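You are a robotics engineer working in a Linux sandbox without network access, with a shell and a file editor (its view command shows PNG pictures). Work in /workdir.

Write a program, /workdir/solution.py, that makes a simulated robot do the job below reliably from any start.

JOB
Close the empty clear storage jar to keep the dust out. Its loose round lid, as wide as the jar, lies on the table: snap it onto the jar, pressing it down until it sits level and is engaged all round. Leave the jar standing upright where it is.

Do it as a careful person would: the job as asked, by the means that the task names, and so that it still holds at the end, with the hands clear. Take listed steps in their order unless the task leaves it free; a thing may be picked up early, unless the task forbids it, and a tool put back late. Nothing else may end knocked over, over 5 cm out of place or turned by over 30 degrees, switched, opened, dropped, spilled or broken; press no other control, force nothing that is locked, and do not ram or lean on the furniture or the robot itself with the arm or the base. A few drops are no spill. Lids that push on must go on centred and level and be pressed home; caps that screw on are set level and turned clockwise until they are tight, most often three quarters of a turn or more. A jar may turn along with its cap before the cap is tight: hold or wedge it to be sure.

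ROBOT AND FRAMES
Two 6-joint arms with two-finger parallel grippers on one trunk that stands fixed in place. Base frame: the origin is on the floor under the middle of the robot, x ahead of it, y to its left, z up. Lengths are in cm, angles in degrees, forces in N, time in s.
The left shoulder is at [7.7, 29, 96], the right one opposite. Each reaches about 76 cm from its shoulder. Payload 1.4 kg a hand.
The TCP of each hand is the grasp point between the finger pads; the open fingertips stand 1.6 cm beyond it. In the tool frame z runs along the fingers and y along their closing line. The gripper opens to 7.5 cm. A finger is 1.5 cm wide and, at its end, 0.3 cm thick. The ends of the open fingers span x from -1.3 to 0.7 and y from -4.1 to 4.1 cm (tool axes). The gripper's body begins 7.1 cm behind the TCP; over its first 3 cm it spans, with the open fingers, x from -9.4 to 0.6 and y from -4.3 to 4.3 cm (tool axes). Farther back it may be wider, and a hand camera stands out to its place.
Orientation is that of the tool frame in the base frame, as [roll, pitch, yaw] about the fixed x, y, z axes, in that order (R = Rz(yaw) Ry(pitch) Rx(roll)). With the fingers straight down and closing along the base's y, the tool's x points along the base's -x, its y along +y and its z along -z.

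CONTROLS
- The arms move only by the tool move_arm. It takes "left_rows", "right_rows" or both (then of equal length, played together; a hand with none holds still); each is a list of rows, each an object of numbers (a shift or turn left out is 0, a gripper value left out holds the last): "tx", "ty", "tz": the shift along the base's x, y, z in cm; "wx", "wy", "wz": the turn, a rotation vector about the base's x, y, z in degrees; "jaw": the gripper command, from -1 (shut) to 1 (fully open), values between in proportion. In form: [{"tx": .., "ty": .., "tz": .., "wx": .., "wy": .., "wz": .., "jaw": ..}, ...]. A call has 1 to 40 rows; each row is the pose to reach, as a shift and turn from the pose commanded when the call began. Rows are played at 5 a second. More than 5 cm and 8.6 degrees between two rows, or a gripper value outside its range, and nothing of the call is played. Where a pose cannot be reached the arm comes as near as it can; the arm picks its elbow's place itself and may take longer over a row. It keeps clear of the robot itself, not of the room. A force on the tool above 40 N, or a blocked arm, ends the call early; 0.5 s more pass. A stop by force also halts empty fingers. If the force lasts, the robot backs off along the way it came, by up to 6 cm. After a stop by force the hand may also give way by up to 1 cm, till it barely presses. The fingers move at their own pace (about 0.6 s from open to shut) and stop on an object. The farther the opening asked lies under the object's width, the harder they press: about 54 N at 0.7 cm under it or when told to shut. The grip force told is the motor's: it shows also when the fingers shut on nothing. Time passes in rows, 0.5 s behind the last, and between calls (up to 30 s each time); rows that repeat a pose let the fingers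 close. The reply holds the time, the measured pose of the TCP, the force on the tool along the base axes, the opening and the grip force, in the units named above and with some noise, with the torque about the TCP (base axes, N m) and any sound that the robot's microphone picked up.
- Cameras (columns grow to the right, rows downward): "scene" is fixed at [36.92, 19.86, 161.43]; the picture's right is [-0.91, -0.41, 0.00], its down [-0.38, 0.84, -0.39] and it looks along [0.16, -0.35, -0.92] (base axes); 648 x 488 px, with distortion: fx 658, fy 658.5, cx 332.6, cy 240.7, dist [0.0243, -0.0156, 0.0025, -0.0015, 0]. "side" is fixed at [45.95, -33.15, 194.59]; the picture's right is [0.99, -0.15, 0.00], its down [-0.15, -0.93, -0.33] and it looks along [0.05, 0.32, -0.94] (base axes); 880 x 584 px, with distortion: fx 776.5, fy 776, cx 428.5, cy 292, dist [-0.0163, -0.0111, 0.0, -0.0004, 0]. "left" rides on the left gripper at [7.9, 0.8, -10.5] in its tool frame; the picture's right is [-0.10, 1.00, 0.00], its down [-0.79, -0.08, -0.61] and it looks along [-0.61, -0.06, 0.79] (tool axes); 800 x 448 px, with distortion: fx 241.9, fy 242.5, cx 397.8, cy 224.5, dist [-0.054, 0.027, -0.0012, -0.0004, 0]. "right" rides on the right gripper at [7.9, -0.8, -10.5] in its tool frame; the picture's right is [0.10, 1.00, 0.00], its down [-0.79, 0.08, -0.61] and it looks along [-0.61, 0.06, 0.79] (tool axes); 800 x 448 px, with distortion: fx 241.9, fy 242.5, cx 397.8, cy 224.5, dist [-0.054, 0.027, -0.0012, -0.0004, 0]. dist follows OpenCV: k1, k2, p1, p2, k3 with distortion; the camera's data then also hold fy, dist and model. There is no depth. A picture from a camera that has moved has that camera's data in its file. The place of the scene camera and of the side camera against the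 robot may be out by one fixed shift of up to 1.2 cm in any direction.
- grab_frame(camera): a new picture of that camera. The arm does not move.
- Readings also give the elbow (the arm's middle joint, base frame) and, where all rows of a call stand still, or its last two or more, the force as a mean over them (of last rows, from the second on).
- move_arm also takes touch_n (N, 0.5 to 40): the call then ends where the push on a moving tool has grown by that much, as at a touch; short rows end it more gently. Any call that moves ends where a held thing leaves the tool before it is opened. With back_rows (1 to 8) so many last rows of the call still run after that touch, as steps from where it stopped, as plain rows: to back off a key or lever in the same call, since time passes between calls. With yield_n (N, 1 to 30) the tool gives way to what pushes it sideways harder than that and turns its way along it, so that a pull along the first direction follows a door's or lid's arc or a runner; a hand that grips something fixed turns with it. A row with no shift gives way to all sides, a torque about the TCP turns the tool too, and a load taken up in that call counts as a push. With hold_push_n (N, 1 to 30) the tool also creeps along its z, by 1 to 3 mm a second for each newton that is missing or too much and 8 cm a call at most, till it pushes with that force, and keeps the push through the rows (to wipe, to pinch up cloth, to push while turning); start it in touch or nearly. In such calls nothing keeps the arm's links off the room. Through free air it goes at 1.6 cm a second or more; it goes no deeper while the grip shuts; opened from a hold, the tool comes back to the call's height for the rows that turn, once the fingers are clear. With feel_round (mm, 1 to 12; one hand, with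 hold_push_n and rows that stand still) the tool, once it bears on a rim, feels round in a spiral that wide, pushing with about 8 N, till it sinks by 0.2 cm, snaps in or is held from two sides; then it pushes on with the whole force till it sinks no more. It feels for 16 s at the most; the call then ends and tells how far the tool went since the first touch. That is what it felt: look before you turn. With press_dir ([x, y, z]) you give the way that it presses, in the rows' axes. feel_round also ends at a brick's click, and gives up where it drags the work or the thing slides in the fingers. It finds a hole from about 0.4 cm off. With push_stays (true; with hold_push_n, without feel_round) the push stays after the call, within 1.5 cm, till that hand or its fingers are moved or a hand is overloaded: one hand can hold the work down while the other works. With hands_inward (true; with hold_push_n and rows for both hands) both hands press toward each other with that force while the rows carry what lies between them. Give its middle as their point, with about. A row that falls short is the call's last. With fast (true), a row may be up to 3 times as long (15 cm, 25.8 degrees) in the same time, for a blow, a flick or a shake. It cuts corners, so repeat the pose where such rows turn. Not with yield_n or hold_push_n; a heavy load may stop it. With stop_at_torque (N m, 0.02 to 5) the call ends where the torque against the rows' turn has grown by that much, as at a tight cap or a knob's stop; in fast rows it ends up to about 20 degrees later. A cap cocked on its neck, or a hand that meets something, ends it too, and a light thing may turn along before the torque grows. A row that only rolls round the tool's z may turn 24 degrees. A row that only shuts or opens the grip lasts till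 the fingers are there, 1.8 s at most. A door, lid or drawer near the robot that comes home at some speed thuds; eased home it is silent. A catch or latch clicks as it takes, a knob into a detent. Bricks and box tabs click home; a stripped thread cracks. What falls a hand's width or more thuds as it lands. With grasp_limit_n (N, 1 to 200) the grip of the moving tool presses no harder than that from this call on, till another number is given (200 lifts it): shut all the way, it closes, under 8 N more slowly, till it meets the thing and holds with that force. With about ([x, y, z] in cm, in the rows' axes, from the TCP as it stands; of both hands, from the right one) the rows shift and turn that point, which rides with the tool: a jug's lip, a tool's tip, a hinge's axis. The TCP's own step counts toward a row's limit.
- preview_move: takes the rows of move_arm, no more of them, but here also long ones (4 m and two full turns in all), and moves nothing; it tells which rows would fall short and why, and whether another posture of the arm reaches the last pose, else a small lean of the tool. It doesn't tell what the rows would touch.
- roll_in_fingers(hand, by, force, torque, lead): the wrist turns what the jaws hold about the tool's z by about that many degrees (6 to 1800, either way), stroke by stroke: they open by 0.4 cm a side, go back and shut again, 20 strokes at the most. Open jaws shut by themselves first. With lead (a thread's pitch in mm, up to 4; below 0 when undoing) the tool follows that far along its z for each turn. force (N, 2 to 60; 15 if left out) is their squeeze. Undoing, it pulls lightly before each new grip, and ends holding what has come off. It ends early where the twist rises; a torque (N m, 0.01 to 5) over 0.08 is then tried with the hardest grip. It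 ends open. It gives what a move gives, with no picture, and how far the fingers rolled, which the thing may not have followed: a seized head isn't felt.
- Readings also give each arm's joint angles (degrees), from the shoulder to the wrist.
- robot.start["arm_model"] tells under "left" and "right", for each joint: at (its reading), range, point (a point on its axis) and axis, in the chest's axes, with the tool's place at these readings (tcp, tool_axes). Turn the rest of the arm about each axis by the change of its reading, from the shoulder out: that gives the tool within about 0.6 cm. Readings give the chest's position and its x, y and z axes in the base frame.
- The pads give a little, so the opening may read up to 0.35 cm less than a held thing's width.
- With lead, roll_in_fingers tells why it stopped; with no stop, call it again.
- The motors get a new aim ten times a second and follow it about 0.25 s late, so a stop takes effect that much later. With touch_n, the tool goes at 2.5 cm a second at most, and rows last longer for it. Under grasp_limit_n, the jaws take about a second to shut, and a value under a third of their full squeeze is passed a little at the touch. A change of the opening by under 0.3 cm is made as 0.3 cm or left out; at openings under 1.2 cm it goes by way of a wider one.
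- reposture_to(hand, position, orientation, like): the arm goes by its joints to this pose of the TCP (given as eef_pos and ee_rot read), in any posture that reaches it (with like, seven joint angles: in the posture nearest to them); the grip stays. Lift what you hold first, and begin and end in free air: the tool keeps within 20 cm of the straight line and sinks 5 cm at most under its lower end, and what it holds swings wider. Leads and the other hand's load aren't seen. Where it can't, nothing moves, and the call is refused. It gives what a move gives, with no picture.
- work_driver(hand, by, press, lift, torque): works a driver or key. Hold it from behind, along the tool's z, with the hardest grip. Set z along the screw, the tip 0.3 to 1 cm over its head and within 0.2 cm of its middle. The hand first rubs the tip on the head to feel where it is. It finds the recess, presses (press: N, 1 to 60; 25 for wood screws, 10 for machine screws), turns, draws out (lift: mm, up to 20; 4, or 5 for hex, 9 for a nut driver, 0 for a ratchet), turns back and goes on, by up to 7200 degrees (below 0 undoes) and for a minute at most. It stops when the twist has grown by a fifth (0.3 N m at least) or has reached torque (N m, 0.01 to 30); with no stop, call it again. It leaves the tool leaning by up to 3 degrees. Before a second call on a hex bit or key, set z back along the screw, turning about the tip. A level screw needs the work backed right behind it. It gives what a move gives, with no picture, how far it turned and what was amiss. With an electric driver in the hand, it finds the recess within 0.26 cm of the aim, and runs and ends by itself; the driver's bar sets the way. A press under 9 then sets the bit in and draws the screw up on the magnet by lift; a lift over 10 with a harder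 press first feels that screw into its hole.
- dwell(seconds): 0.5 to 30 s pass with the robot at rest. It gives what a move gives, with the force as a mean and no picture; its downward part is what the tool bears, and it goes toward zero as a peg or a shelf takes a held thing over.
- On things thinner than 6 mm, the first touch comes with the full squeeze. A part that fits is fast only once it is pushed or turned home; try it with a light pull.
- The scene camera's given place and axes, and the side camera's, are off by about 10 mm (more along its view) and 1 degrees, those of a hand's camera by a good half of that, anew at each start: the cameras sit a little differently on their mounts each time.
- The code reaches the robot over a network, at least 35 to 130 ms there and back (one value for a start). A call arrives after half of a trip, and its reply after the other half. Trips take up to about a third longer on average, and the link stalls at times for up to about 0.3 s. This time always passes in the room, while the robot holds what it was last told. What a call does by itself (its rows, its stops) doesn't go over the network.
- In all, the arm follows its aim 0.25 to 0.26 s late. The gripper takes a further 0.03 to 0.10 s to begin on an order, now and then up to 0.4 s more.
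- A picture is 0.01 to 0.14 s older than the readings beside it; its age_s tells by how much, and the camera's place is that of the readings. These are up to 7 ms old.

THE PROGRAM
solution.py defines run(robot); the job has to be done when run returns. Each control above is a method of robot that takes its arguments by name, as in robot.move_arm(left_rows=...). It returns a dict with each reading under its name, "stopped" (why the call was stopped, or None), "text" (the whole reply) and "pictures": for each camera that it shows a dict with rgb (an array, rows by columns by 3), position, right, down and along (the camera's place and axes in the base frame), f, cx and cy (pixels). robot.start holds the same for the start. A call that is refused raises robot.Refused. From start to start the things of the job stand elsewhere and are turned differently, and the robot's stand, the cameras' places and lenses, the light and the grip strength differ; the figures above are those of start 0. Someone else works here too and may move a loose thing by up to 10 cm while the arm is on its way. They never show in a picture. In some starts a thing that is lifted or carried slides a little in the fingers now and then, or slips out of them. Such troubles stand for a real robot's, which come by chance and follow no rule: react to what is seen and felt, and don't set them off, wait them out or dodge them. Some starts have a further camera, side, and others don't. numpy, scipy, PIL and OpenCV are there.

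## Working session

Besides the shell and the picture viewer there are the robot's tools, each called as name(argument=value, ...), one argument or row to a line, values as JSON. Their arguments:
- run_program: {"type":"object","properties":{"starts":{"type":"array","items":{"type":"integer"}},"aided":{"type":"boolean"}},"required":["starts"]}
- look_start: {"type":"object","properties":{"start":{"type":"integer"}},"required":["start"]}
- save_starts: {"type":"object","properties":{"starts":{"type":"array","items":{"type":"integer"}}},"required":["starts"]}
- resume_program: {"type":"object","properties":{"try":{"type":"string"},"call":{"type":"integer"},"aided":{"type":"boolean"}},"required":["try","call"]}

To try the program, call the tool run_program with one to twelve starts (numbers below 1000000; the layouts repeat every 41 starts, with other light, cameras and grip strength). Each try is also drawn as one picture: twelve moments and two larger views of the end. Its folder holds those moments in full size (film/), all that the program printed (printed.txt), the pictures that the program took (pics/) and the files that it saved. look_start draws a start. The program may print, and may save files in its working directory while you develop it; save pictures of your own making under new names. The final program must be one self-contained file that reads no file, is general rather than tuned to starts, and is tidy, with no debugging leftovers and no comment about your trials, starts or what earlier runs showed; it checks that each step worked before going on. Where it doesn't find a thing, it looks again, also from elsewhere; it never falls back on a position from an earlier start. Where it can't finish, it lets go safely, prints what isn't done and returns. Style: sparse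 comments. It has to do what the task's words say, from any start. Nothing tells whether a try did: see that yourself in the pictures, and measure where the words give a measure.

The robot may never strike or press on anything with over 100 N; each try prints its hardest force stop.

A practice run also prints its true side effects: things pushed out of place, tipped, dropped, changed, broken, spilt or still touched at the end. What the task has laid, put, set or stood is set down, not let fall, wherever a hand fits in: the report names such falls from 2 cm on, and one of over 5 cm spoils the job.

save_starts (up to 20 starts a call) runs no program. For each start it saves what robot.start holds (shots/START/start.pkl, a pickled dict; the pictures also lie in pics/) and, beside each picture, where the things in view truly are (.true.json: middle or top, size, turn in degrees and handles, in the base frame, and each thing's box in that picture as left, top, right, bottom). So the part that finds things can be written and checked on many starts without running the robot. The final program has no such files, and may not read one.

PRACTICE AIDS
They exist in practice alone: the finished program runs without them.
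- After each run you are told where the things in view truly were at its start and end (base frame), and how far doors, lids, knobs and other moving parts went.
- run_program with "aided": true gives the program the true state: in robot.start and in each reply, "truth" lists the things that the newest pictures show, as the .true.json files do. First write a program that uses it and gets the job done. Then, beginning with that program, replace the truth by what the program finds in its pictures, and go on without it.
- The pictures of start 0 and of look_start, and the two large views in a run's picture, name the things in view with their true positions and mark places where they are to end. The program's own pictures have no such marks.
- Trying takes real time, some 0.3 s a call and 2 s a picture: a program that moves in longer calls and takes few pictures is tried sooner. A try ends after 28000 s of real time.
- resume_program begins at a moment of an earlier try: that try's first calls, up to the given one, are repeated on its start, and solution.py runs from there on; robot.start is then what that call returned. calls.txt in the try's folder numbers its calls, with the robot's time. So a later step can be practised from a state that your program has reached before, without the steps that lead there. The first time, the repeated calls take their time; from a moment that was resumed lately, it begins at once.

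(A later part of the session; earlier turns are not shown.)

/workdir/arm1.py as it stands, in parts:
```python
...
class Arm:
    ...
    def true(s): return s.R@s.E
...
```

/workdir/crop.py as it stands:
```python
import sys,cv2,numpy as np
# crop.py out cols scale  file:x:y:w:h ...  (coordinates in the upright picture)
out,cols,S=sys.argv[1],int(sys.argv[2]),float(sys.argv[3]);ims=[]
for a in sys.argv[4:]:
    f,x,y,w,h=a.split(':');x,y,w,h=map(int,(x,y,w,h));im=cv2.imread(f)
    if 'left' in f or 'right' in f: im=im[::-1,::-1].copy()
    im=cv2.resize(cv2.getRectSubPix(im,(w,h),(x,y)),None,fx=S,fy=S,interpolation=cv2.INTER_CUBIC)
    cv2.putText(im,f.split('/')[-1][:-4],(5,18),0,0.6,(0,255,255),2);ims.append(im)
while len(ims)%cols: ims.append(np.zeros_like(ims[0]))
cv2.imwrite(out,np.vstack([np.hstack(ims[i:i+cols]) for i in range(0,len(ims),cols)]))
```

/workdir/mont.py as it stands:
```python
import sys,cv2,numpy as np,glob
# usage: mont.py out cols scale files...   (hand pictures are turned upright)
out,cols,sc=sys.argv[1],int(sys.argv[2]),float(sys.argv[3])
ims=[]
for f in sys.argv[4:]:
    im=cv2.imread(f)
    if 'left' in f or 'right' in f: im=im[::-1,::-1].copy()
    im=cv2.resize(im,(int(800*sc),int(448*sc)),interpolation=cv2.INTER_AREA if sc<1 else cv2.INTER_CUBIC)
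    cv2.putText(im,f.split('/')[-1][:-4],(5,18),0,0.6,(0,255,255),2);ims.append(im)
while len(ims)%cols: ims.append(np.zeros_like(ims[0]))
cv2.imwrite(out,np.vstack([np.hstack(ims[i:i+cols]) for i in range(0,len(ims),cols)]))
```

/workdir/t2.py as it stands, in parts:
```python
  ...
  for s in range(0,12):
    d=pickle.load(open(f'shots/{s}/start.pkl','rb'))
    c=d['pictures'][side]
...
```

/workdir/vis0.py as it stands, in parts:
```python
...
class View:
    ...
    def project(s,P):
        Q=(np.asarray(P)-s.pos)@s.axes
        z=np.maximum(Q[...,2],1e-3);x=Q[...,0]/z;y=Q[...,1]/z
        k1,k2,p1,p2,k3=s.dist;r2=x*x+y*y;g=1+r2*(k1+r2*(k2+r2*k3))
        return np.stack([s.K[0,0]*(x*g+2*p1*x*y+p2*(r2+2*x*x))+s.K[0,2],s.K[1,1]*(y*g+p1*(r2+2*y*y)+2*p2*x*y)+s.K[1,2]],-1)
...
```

View /workdir/start0/pics/000_scene.png

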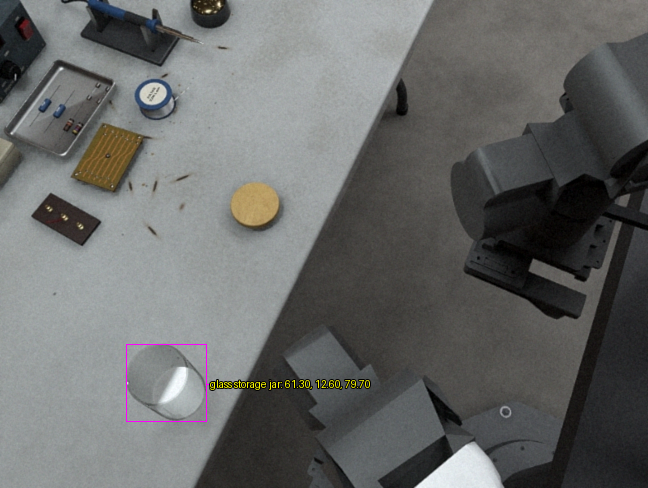

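```bash
cd /workdir; cat > t6.py <<'E'
import pickle,numpy as np
np.set_printoptions(precision=2,suppress=True,linewidth=200)
for s in (6,10,21):
    D=pickle.load(open(f'runs/016_start{s}/id.pkl','rb'))
    for side in('right','left'):
        d=[e for e in D if e[0]==side]
        x=np.array([e[1] for e in d]);dq=np.array([e[2] for e in d]);dj=np.array([e[3] for e in d]);off=np.array([e[4] for e in d])
        print(s,side,'ik-joint',off.mean(0),off.std(0))
        sl=[]
        for j in range(6):
            mv=np.abs(dq[:,j])>0.06
            sl.append((np.median(np.abs(x[mv,j])-np.abs(dq[mv,j])) if mv.any() else np.nan, np.std(np.abs(x[mv,j])-np.abs(dq[mv,j])) if mv.any() else np.nan))
        print('   slack',np.array(sl).T.tolist().__repr__()[:0],np.array(sl).T)
D=pickle.load(open(f'runs/016_start6/id.pkl','rb'))
for j in (1,2):
    print('joint',j);a=np.array([(e[1][j],e[2][j]) for e in D]);print(a[np.argsort(a[:,0])].T)
E
python3 t6.py; ls runs/006_start22/pics | head -40
```

```text
6 right ik-joint [-0.01 -0.   -0.02  0.04 -0.   -0.01] [0.03 0.03 0.09 0.09 0.04 0.04]
   slack  [[ 0.23  0.9  -0.02  0.02  0.23  0.19]
 [ 0.09  0.26  0.2   0.21  0.1   0.11]]
6 left ik-joint [-0.    0.01 -0.05  0.05 -0.01 -0.02] [0.03 0.05 0.11 0.1  0.05 0.03]
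   slack  [[0.23 0.76 0.05 0.04 0.17 0.23]
 [0.12 0.35 0.33 0.24 0.11 0.08]]
10 right ik-joint [ 0.02 -0.    0.04 -0.04 -0.02  0.  ] [0.03 0.04 0.07 0.06 0.05 0.04]
   slack  [[ 0.23  0.97 -0.03 -0.01  0.15  0.15]
 [ 0.12  0.33  0.18  0.18  0.11  0.1 ]]
10 left ik-joint [-0.01 -0.04  0.1  -0.07  0.    0.  ] [0.03 0.03 0.09 0.07 0.06 0.04]
   slack  [[ 0.21  1.03  0.11 -0.05  0.18  0.16]
 [ 0.06  0.36  0.23  0.18  0.1   0.08]]
21 right ik-joint [-0.02 -0.   -0.02  0.03  0.   -0.02] [0.03 0.04 0.06 0.06 0.05 0.03]
   slack  [[0.24 1.03 0.02 0.1  0.22 0.22]
 [0.12 0.29 0.19 0.19 0.12 0.1 ]]
21 left ik-joint [ 0.02  0.04 -0.13  0.06  0.03  0.  ] [0.03 0.05 0.09 0.07 0.05 0.03]
   slack  [[0.23 0.73 0.13 0.05 0.25 0.12]
 [0.09 0.35 0.25 0.21 0.11 0.08]]
joint 1
[[-1.55 -1.47 -1.43 -1.35 -1.32 -1.28 -1.28 -1.26 -1.21 -1.21 -1.19 -1.19 -1.15 -1.14 -1.14 -1.07 -1.06 -0.97 -0.97 -0.96 -0.93 -0.87 -0.86 -0.79 -0.75 -0.7  -0.69 -0.64 -0.54 -0.47 -0.45 -0.39
  -0.3  -0.3  -0.29 -0.22  0.26  0.28  0.39  0.55  0.58  0.69  0.78  0.81  0.81  0.85  1.24  1.27  1.3   1.33  1.46  1.5 ]
 [-0.27  0.01 -0.14 -0.03 -0.01 -0.15 -0.02  0.01  0.03 -0.05 -0.27 -0.1  -0.11 -0.27  0.05 -0.02  0.03 -0.02 -0.01  0.08 -0.02 -0.11 -0.13  0.08 -0.03 -0.08  0.08 -0.04 -0.02 -0.01  0.08 -0.01
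  -0.01 -0.04 -0.12 -0.06 -0.    0.01  0.02  0.06  0.09  0.06  0.2   0.01  0.02  0.04  0.31  0.03  0.16  0.07  0.15  0.9 ]]
joint 2
[[-0.54 -0.54 -0.52 -0.47 -0.47 -0.46 -0.46 -0.45 -0.45 -0.44 -0.44 -0.42 -0.41 -0.4  -0.38 -0.38 -0.38 -0.36 -0.34 -0.33 -0.33 -0.32 -0.29 -0.28 -0.27 -0.27 -0.26 -0.26 -0.23 -0.22 -0.21 -0.2
  -0.2  -0.2  -0.2  -0.14 -0.08  0.09  0.12  0.12  0.13  0.15  0.15  0.17  0.17  0.19  0.22  0.22  0.26  0.36  0.4   0.44]
 [-0.22 -0.23  0.53 -0.05 -0.46  0.85  0.1  -0.47  0.15 -0.56  0.1  -0.06  0.09  0.12  0.34  0.28  0.99 -0.27  0.24  0.08  0.64  0.21  0.3   0.65  0.18 -0.22  1.02 -0.    0.4   0.68  0.66  0.68
  -0.49 -0.1  -0.11 -0.49  0.19  0.03 -0.15  0.18  0.03 -0.29  0.74  0.05 -0.36 -0.58 -0.45  0.42  0.17  0.35  0.32  0.32]]
000_left.json
000_left.png
000_right.json
000_right.png
000_scene.json
000_scene.png
000_side.json
000_side.png
002_right.json
002_right.png
003_right.json
003_right.png
006_right.json
006_right.png
008_right.json
008_right.png
017_right.json
017_right.png
019_left.json
019_left.png
024_right.json
024_right.png
029_right.json
029_right.png
030_left.json
030_left.png
032_right.json
032_right.png
033_left.json
033_left.png
035_right.json
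035_right.png
036_left.json
036_left.png
039_right.json
039_right.png
040_left.json
040_left.png
042_right.json
042_right.png
```

```bash
cd /workdir; cat > t6.py <<'E'
import pickle,numpy as np
np.set_printoptions(precision=2,suppress=True,linewidth=200)
SL=np.array([0.22,0.95,0.25,0.25,0.3,0.22])
D=sum([pickle.load(open(f'runs/016_start{s}/id.pkl','rb')) for s in (6,10,21)],[])
for side in('right','left'):
    d=[e for e in D if e[0]==side]
    x=np.array([e[1] for e in d]);dq=np.array([e[2] for e in d]);dp=np.array([e[5] for e in d])
    dd=np.sign(x)*np.maximum(np.abs(x)-SL,0)
    A=np.c_[x,np.ones(len(x))]
    c,*_=np.linalg.lstsq(A,dq,rcond=None);print(side);print(c.T,(A@c-dq).std(0))
for e in D[:26]: print(e[1],e[2],e[5])
E
python3 t6.py
```

```text
right
[[ 0.31  0.   -0.03 -0.01 -0.04 -0.08 -0.01]
 [ 0.09  0.15  0.01  0.17 -0.09  0.06  0.09]
 [ 0.01 -0.08  0.06 -0.25  0.04 -0.07 -0.04]
 [ 0.01  0.06  0.2   0.37 -0.06  0.07  0.03]
 [-0.02  0.01 -0.11 -0.09  0.24 -0.06  0.01]
 [-0.02 -0.02 -0.07 -0.02  0.01  0.35 -0.02]] [0.06 0.12 0.27 0.27 0.11 0.08]
left
[[ 0.25 -0.   -0.02 -0.04  0.01 -0.03 -0.  ]
 [-0.01  0.07  0.03  0.05  0.01  0.01  0.01]
 [ 0.04  0.02  0.27  0.17  0.11  0.2   0.14]
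 [ 0.01 -0.01  0.07  0.4  -0.07 -0.09 -0.05]
 [-0.14 -0.01  0.01 -0.06  0.45 -0.03  0.02]
 [-0.03 -0.01 -0.01 -0.02 -0.02  0.38  0.01]] [0.07 0.09 0.37 0.32 0.11 0.07]
[-0.28  1.5  -0.14  0.53 -0.27 -0.24] [-0.04  0.9  -0.49  0.59  0.   -0.1 ] [-0.18 -0.12 -0.76]
[ 0.2  -1.28  0.22 -0.29  0.17 -0.23] [-0.09 -0.15  0.42 -0.37 -0.09  0.01] [-0.02 -0.08 -0.03]
[ 0.47 -1.19 -0.33 -0.21 -0.18 -0.47] [ 0.24 -0.27  0.64 -0.47 -0.01 -0.11] [-0.17  0.21 -0.02]
[-0.08 -0.93 -0.29  0.1   0.46 -0.42] [ 0.04 -0.02  0.3  -0.18  0.16 -0.05] [-0.08 -0.04 -0.13]
[ 0.13 -1.32 -0.4   0.45 -0.2   0.4 ] [ 0.05 -0.01  0.12  0.08  0.01  0.11] [-0.11  0.03 -0.09]
[ 0.18 -0.22 -0.38 -0.42  0.57  0.18] [ 0.04 -0.06  0.34 -0.58  0.5   0.11] [ 0.07 -0.07 -0.02]
[-0.44 -0.79 -0.36  0.09 -0.47  0.45] [-0.14  0.08 -0.27  0.1  -0.05  0.26] [ 0.12 -0.08  0.07]
[-0.41 -0.3  -0.47  0.15 -0.3  -0.2 ] [-0.1  -0.01 -0.46 -0.03  0.   -0.  ] [ 0.28 -0.02  0.31]
[-0.11 -1.07 -0.26  0.42 -0.46  0.25] [ 0.02 -0.02 -0.    0.33 -0.16 -0.06] [-0.12  0.02 -0.05]
[-0.48 -0.54 -0.2   0.11 -0.24 -0.38] [-0.2  -0.02 -0.1  -0.09 -0.03 -0.14] [ 0.15 -0.17  0.1 ]
[ 0.31 -1.35 -0.42  0.25 -0.35 -0.22] [ 0.25 -0.03 -0.06 -0.02  0.17 -0.04] [-0.03  0.22  0.07]
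[-0.47 -1.26 -0.45  0.44 -0.43  0.45] [-0.21  0.01 -0.47  0.26  0.    0.21] [ 0.21 -0.15  0.23]
[-0.28 -1.28  0.22  0.44 -0.39 -0.13] [-0.1  -0.02 -0.45  0.17 -0.17 -0.07] [0.19 0.   0.27]
[ 0.14 -0.75  0.19  0.47 -0.31 -0.47] [ 0.02 -0.03 -0.58  0.6  -0.07 -0.27] [0.08 0.05 0.26]
[ 0.15 -1.55  0.44 -0.25 -0.46  0.23] [ 0.1  -0.27  0.32 -0.45  0.04  0.14] [0.03 0.12 0.18]
[-0.38  0.81  0.17 -0.5  -0.1  -0.19] [-0.14  0.02 -0.36  0.24  0.   -0.1 ] [ 0.14 -0.12  0.16]
[ 0.22  1.24  0.09 -0.29 -0.3   0.27] [ 0.04  0.31  0.03 -0.14 -0.07  0.03] [-0.07  0.05 -0.31]
[ 0.43 -1.21  0.36 -0.21 -0.54 -0.17] [ 0.26 -0.05  0.35 -0.2   0.05  0.05] [-0.18  0.23 -0.13]
[ 0.08 -0.47  0.4  -0.35 -0.18  0.46] [-0.06 -0.01  0.32 -0.11  0.    0.1 ] [-0.1  -0.09 -0.17]
[-0.09 -0.45  0.17 -0.33 -0.35  0.47] [ 0.01  0.08  0.05 -0.23 -0.16  0.15] [ 0.01  0.07 -0.06]
[ 0.12 -0.7   0.12  0.36 -0.24  0.18] [ 0.1  -0.08  0.18  0.1  -0.03  0.07] [-0.14  0.08 -0.06]
[ 0.25 -1.14  0.15  0.26  0.1   0.1 ] [ 0.08  0.05 -0.29  0.24 -0.01 -0.02] [0.02 0.1  0.08]
[ 0.41 -0.3   0.12 -0.53  0.52  0.21] [ 0.11 -0.04 -0.15 -0.21  0.08  0.08] [0.12 0.15 0.19]
[-0.45 -1.06  0.13  0.13 -0.36 -0.1 ] [-0.19  0.03  0.03 -0.07 -0.06 -0.06] [ 0.06 -0.18 -0.04]
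[-0.35 -1.15  0.15  0.09  0.13  0.47] [-0.09 -0.11  0.74 -0.63  0.05  0.15] [-0.09 -0.14 -0.21]
[-0.18 -0.96 -0.34  0.31 -0.33 -0.31] [-0.01  0.08  0.24 -0.32 -0.1  -0.  ] [-0.04  0.01 -0.16]
```

```bash
cd /workdir; cat > lay.py <<'E'
import json,glob,pickle,numpy as np
def layout(s):
    T={}
    for f in glob.glob(f'/workdir/shots/{s}/pics/*.true.json'):
        d=json.load(open(f)); d=d if isinstance(d,list) else d.get('things',d)
        for t in d:
            if t['name'] in('lid','glass storage jar'): T[t['name'][:3]]=np.array(t['centre'])
    return T.get('lid'),T.get('gla')
if __name__=='__main__':
  for s in range(40):
    l,j=layout(s);d=lambda p,y:np.hypot(p[0]-6,p[1]-y)
    print(s,l if l is None else l[:2],j[:2],'jarR %.0f jarL %.0f'%(d(j,-30),d(j,30)),'' if l is None else 'lidR %.0f lidL %.0f sep %.1f'%(d(l,-30),d(l,30),np.hypot(*(l-j)[:2])))
E
python3 lay.py; python3 mont.py m.png 2 0.9 runs/006_start22/pics/017_right.png runs/006_start22/pics/019_left.png runs/006_start22/pics/024_right.png runs/006_start22/pics/033_left.png shots/3/pics/000_left.png shots/3/pics/000_right.png
```

```text
0 None [61.3 12.6] jarR 70 jarL 58 
1 [ 64. -10.] [67.9 15.3] jarR 77 jarL 64 lidR 61 lidL 70 sep 25.6
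2 [64. -5.] [58.4 13.3] jarR 68 jarL 55 lidR 63 lidL 68 sep 19.1
3 [64. -5.] [58.  17.5] jarR 70 jarL 53 lidR 63 lidL 68 sep 23.3
4 [ 59. -15.] [60.8  8.8] jarR 67 jarL 59 lidR 55 lidL 70 sep 23.9
5 [59. -5.] [64.6 13.2] jarR 73 jarL 61 lidR 59 lidL 64 sep 19.0
6 [ 64. -15.] [58.7 16.2] jarR 70 jarL 54 lidR 60 lidL 73 sep 31.6
7 [ 64. -10.] [57.5 11.2] jarR 66 jarL 55 lidR 61 lidL 70 sep 22.2
8 [ 64. -10.] [62.3 13.2] jarR 71 jarL 59 lidR 61 lidL 70 sep 23.3
9 [ 64. -15.] [69.3 13.7] jarR 77 jarL 65 lidR 60 lidL 73 sep 29.2
10 [ 59. -10.] [52.9 19.6] jarR 68 jarL 48 lidR 57 lidL 66 sep 30.2
11 [ 64. -10.] [75.6 17.6] jarR 84 jarL 71 lidR 61 lidL 70 sep 29.9
12 None [73.8 20.4] jarR 84 jarL 68 
13 [ 69. -10.] [69.  19.5] jarR 80 jarL 64 lidR 66 lidL 75 sep 29.5
14 [ 64. -10.] [71.3 21.2] jarR 83 jarL 66 lidR 61 lidL 70 sep 32.0
15 [ 69. -15.] [66.6 -5. ] jarR 66 jarL 70 lidR 65 lidL 77 sep 10.3
16 [59. -5.] [72. 10.] jarR 77 jarL 69 lidR 59 lidL 64 sep 19.8
17 [ 69. -15.] [69.1 -5.3] jarR 68 jarL 72 lidR 65 lidL 77 sep 9.7
18 [64. -5.] [64.3 28.9] jarR 83 jarL 58 lidR 63 lidL 68 sep 33.9
19 [64. -5.] [68.3 15.5] jarR 77 jarL 64 lidR 63 lidL 68 sep 20.9
20 [ 69. -10.] [66.8 10.9] jarR 73 jarL 64 lidR 66 lidL 75 sep 21.0
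21 [ 59. -15.] [60.6 15.8] jarR 71 jarL 56 lidR 55 lidL 70 sep 30.8
22 [ 64. -10.] [60.1 -0.3] jarR 62 jarL 62 lidR 61 lidL 70 sep 10.5
23 [ 64. -15.] [73.1  3.9] jarR 75 jarL 72 lidR 60 lidL 73 sep 21.0
24 [ 59. -15.] [66.  -5.3] jarR 65 jarL 70 lidR 55 lidL 70 sep 12.0
25 None [73.1 20.4] jarR 84 jarL 68 
26 None [68.6  7.6] jarR 73 jarL 66 
27 [ 69. -10.] [69.1 16. ] jarR 78 jarL 65 lidR 66 lidL 75 sep 26.0
28 None [69.3 24.6] jarR 84 jarL 64 
29 [ 64. -10.] [60.4 16. ] jarR 71 jarL 56 lidR 61 lidL 70 sep 26.2
30 [59. -5.] [53.9 13.5] jarR 65 jarL 51 lidR 59 lidL 64 sep 19.2
31 None [73.1 -3.5] jarR 72 jarL 75 
32 [59. -5.] [67.8 24.6] jarR 82 jarL 62 lidR 59 lidL 64 sep 30.9
33 [ 64. -10.] [75.1  6.1] jarR 78 jarL 73 lidR 61 lidL 70 sep 19.6
34 [ 64. -10.] [62.3 24.1] jarR 78 jarL 57 lidR 61 lidL 70 sep 34.1
35 None [59.7 18.9] jarR 73 jarL 55 
36 [64. -5.] [73.  22.1] jarR 85 jarL 67 lidR 63 lidL 68 sep 28.6
37 None [59.8 18.9] jarR 73 jarL 55 
38 None [76.6 12.4] jarR 82 jarL 73 
39 [ 64. -10.] [68.6  3.6] jarR 71 jarL 68 lidR 61 lidL 70 sep 14.4
```

View /workdir/m.png

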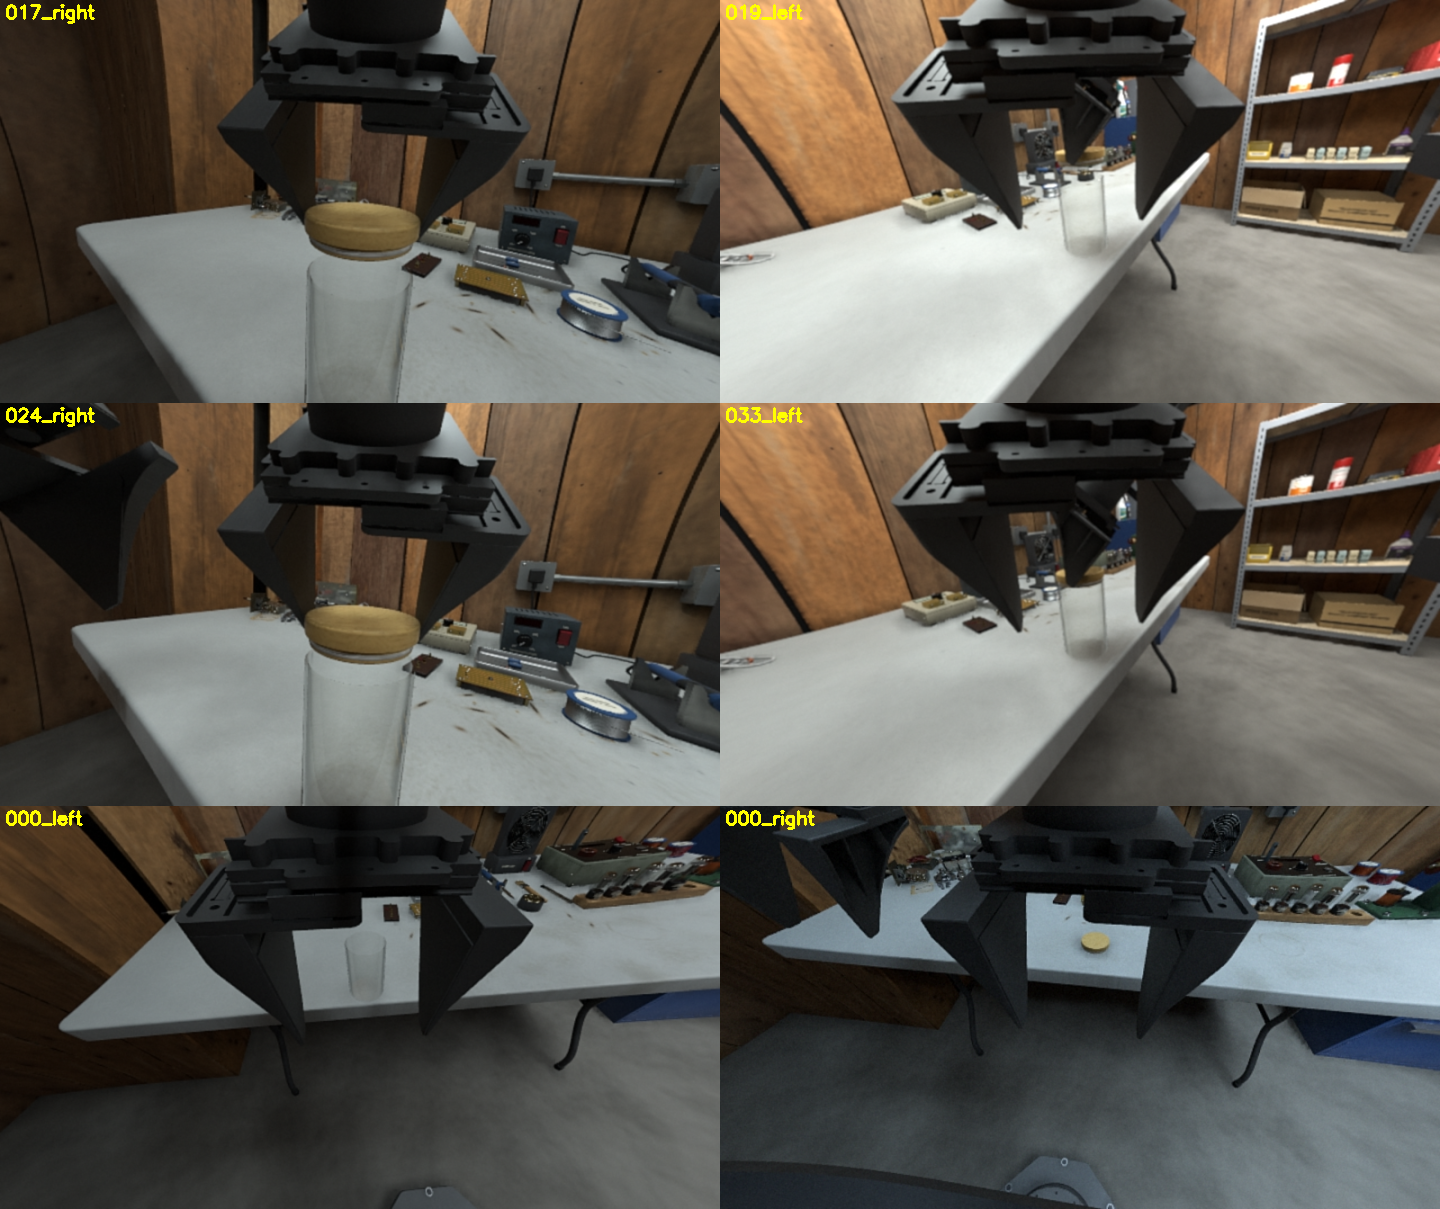

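```bash
cd /workdir; P=runs/006_start22/pics; python3 crop.py m.png 3 3 $P/017_right.png:400:330:170:230 $P/024_right.png:400:330:170:230 $P/032_right.png:400:330:170:230 $P/035_right.png:400:330:170:230 $P/019_left.png:405:230:170:230 shots/3/pics/000_left.png:405:180:170:230
```

```text
(no output)
```

View /workdir/m.png

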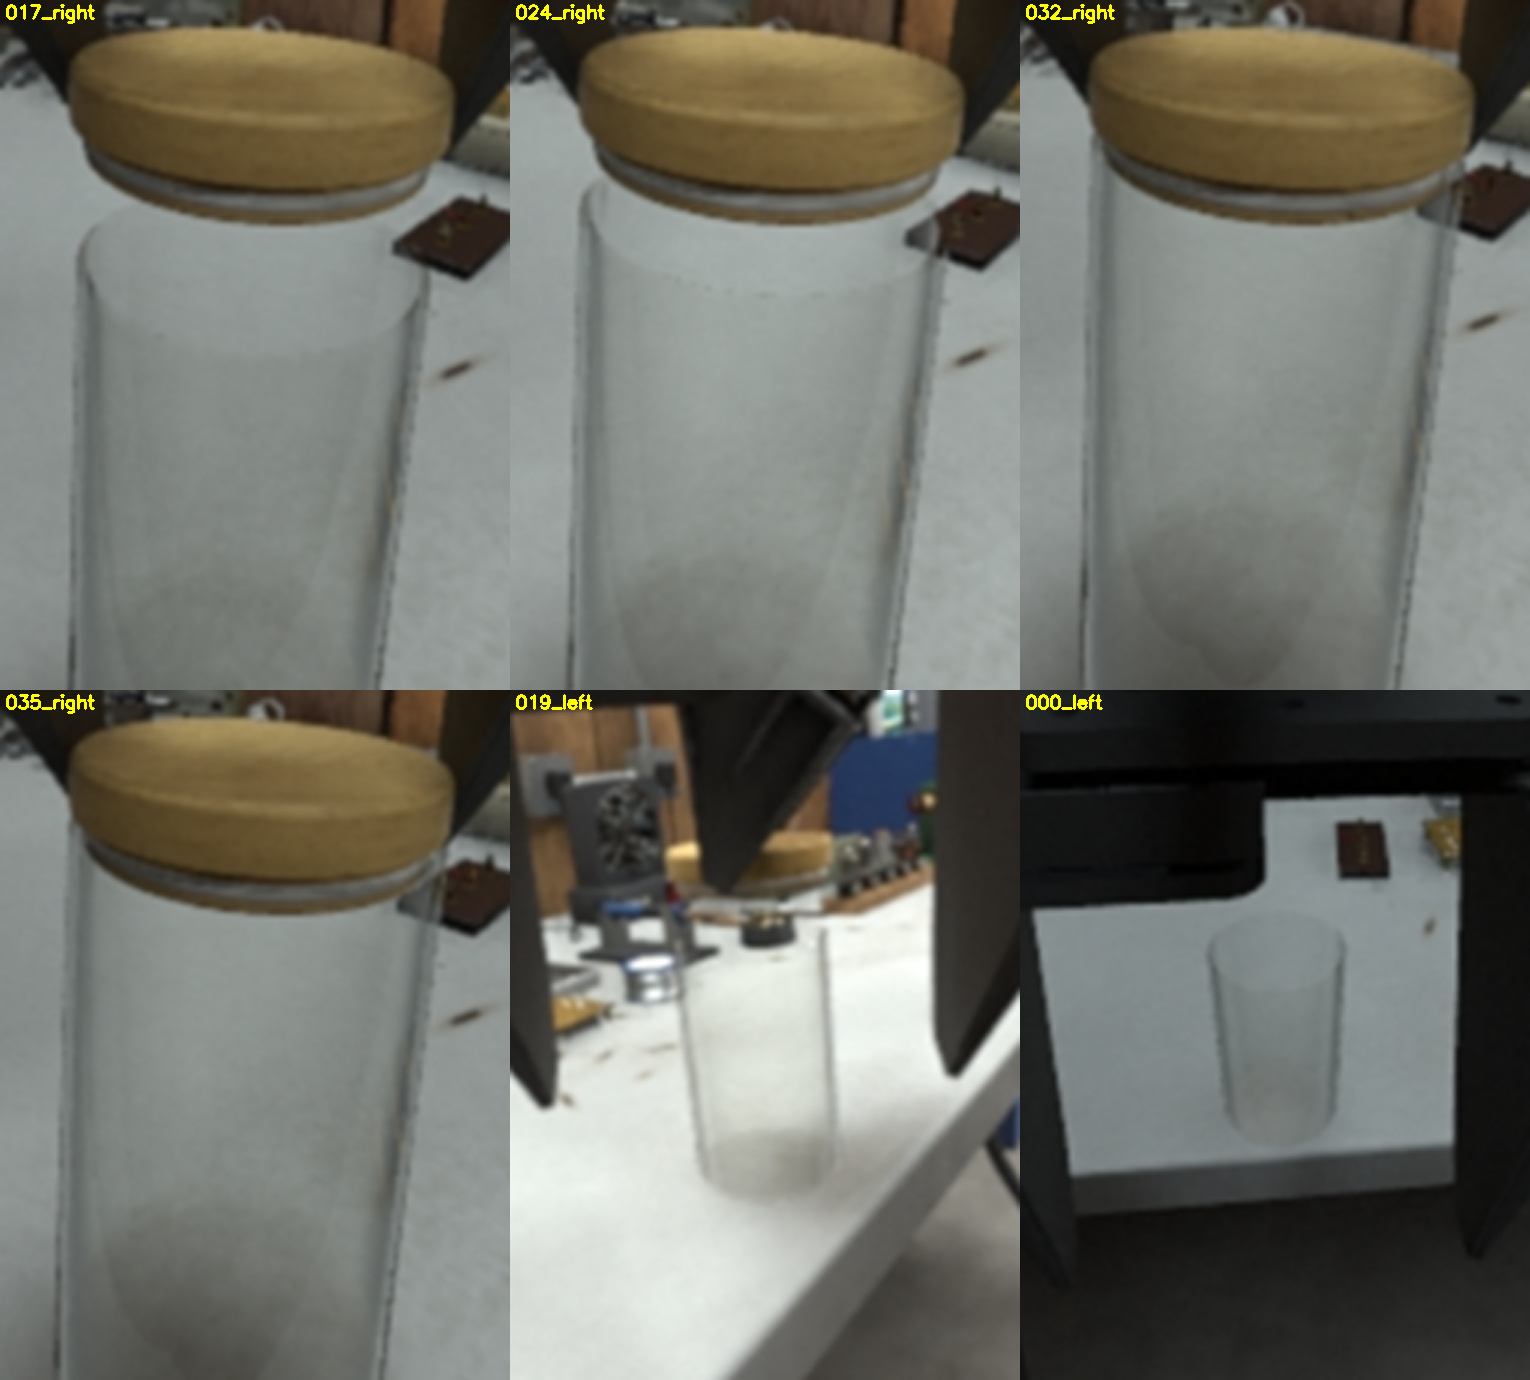

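```bash
cd /workdir; cat > t7.py <<'E'
import pickle,json,sys
from vis0 import *
from lay import layout
def box(s,cam):
    d=json.load(open(f'shots/{s}/pics/000_{cam}.true.json')); d=d if isinstance(d,list) else d.get('things',d)
    for t in d:
        if 'jar' in t['name'] and 'glass storage' in t['name']: return t['box'] if 'box' in t else t
rows=[]
for cam in('scene','side','left'):
    ims=[]
    for s in range(0,40):
        st=pickle.load(open(f'shots/{s}/start.pkl','rb'))
        if cam not in st['pictures']: ims.append(np.zeros((110,110,3),np.uint8));continue
        v=View(st['pictures'][cam]);u=v.project(layout(s)[1])
        im=cv2.getRectSubPix(st['pictures'][cam]['rgb'][...,::-1].copy(),(110,110),tuple(map(float,u)))
        if cam=='left': im=im[::-1,::-1].copy()
        cv2.putText(im,str(s),(2,12),0,.4,(0,255,255),1);ims.append(im)
    ims+=[ims[0]*0]*2
    rows+=[np.hstack(ims[i:i+14]) for i in range(0,42,14)]
cv2.imwrite('m.png',np.vstack(rows))
E
python3 t7.py
```

```text
(no output)
```

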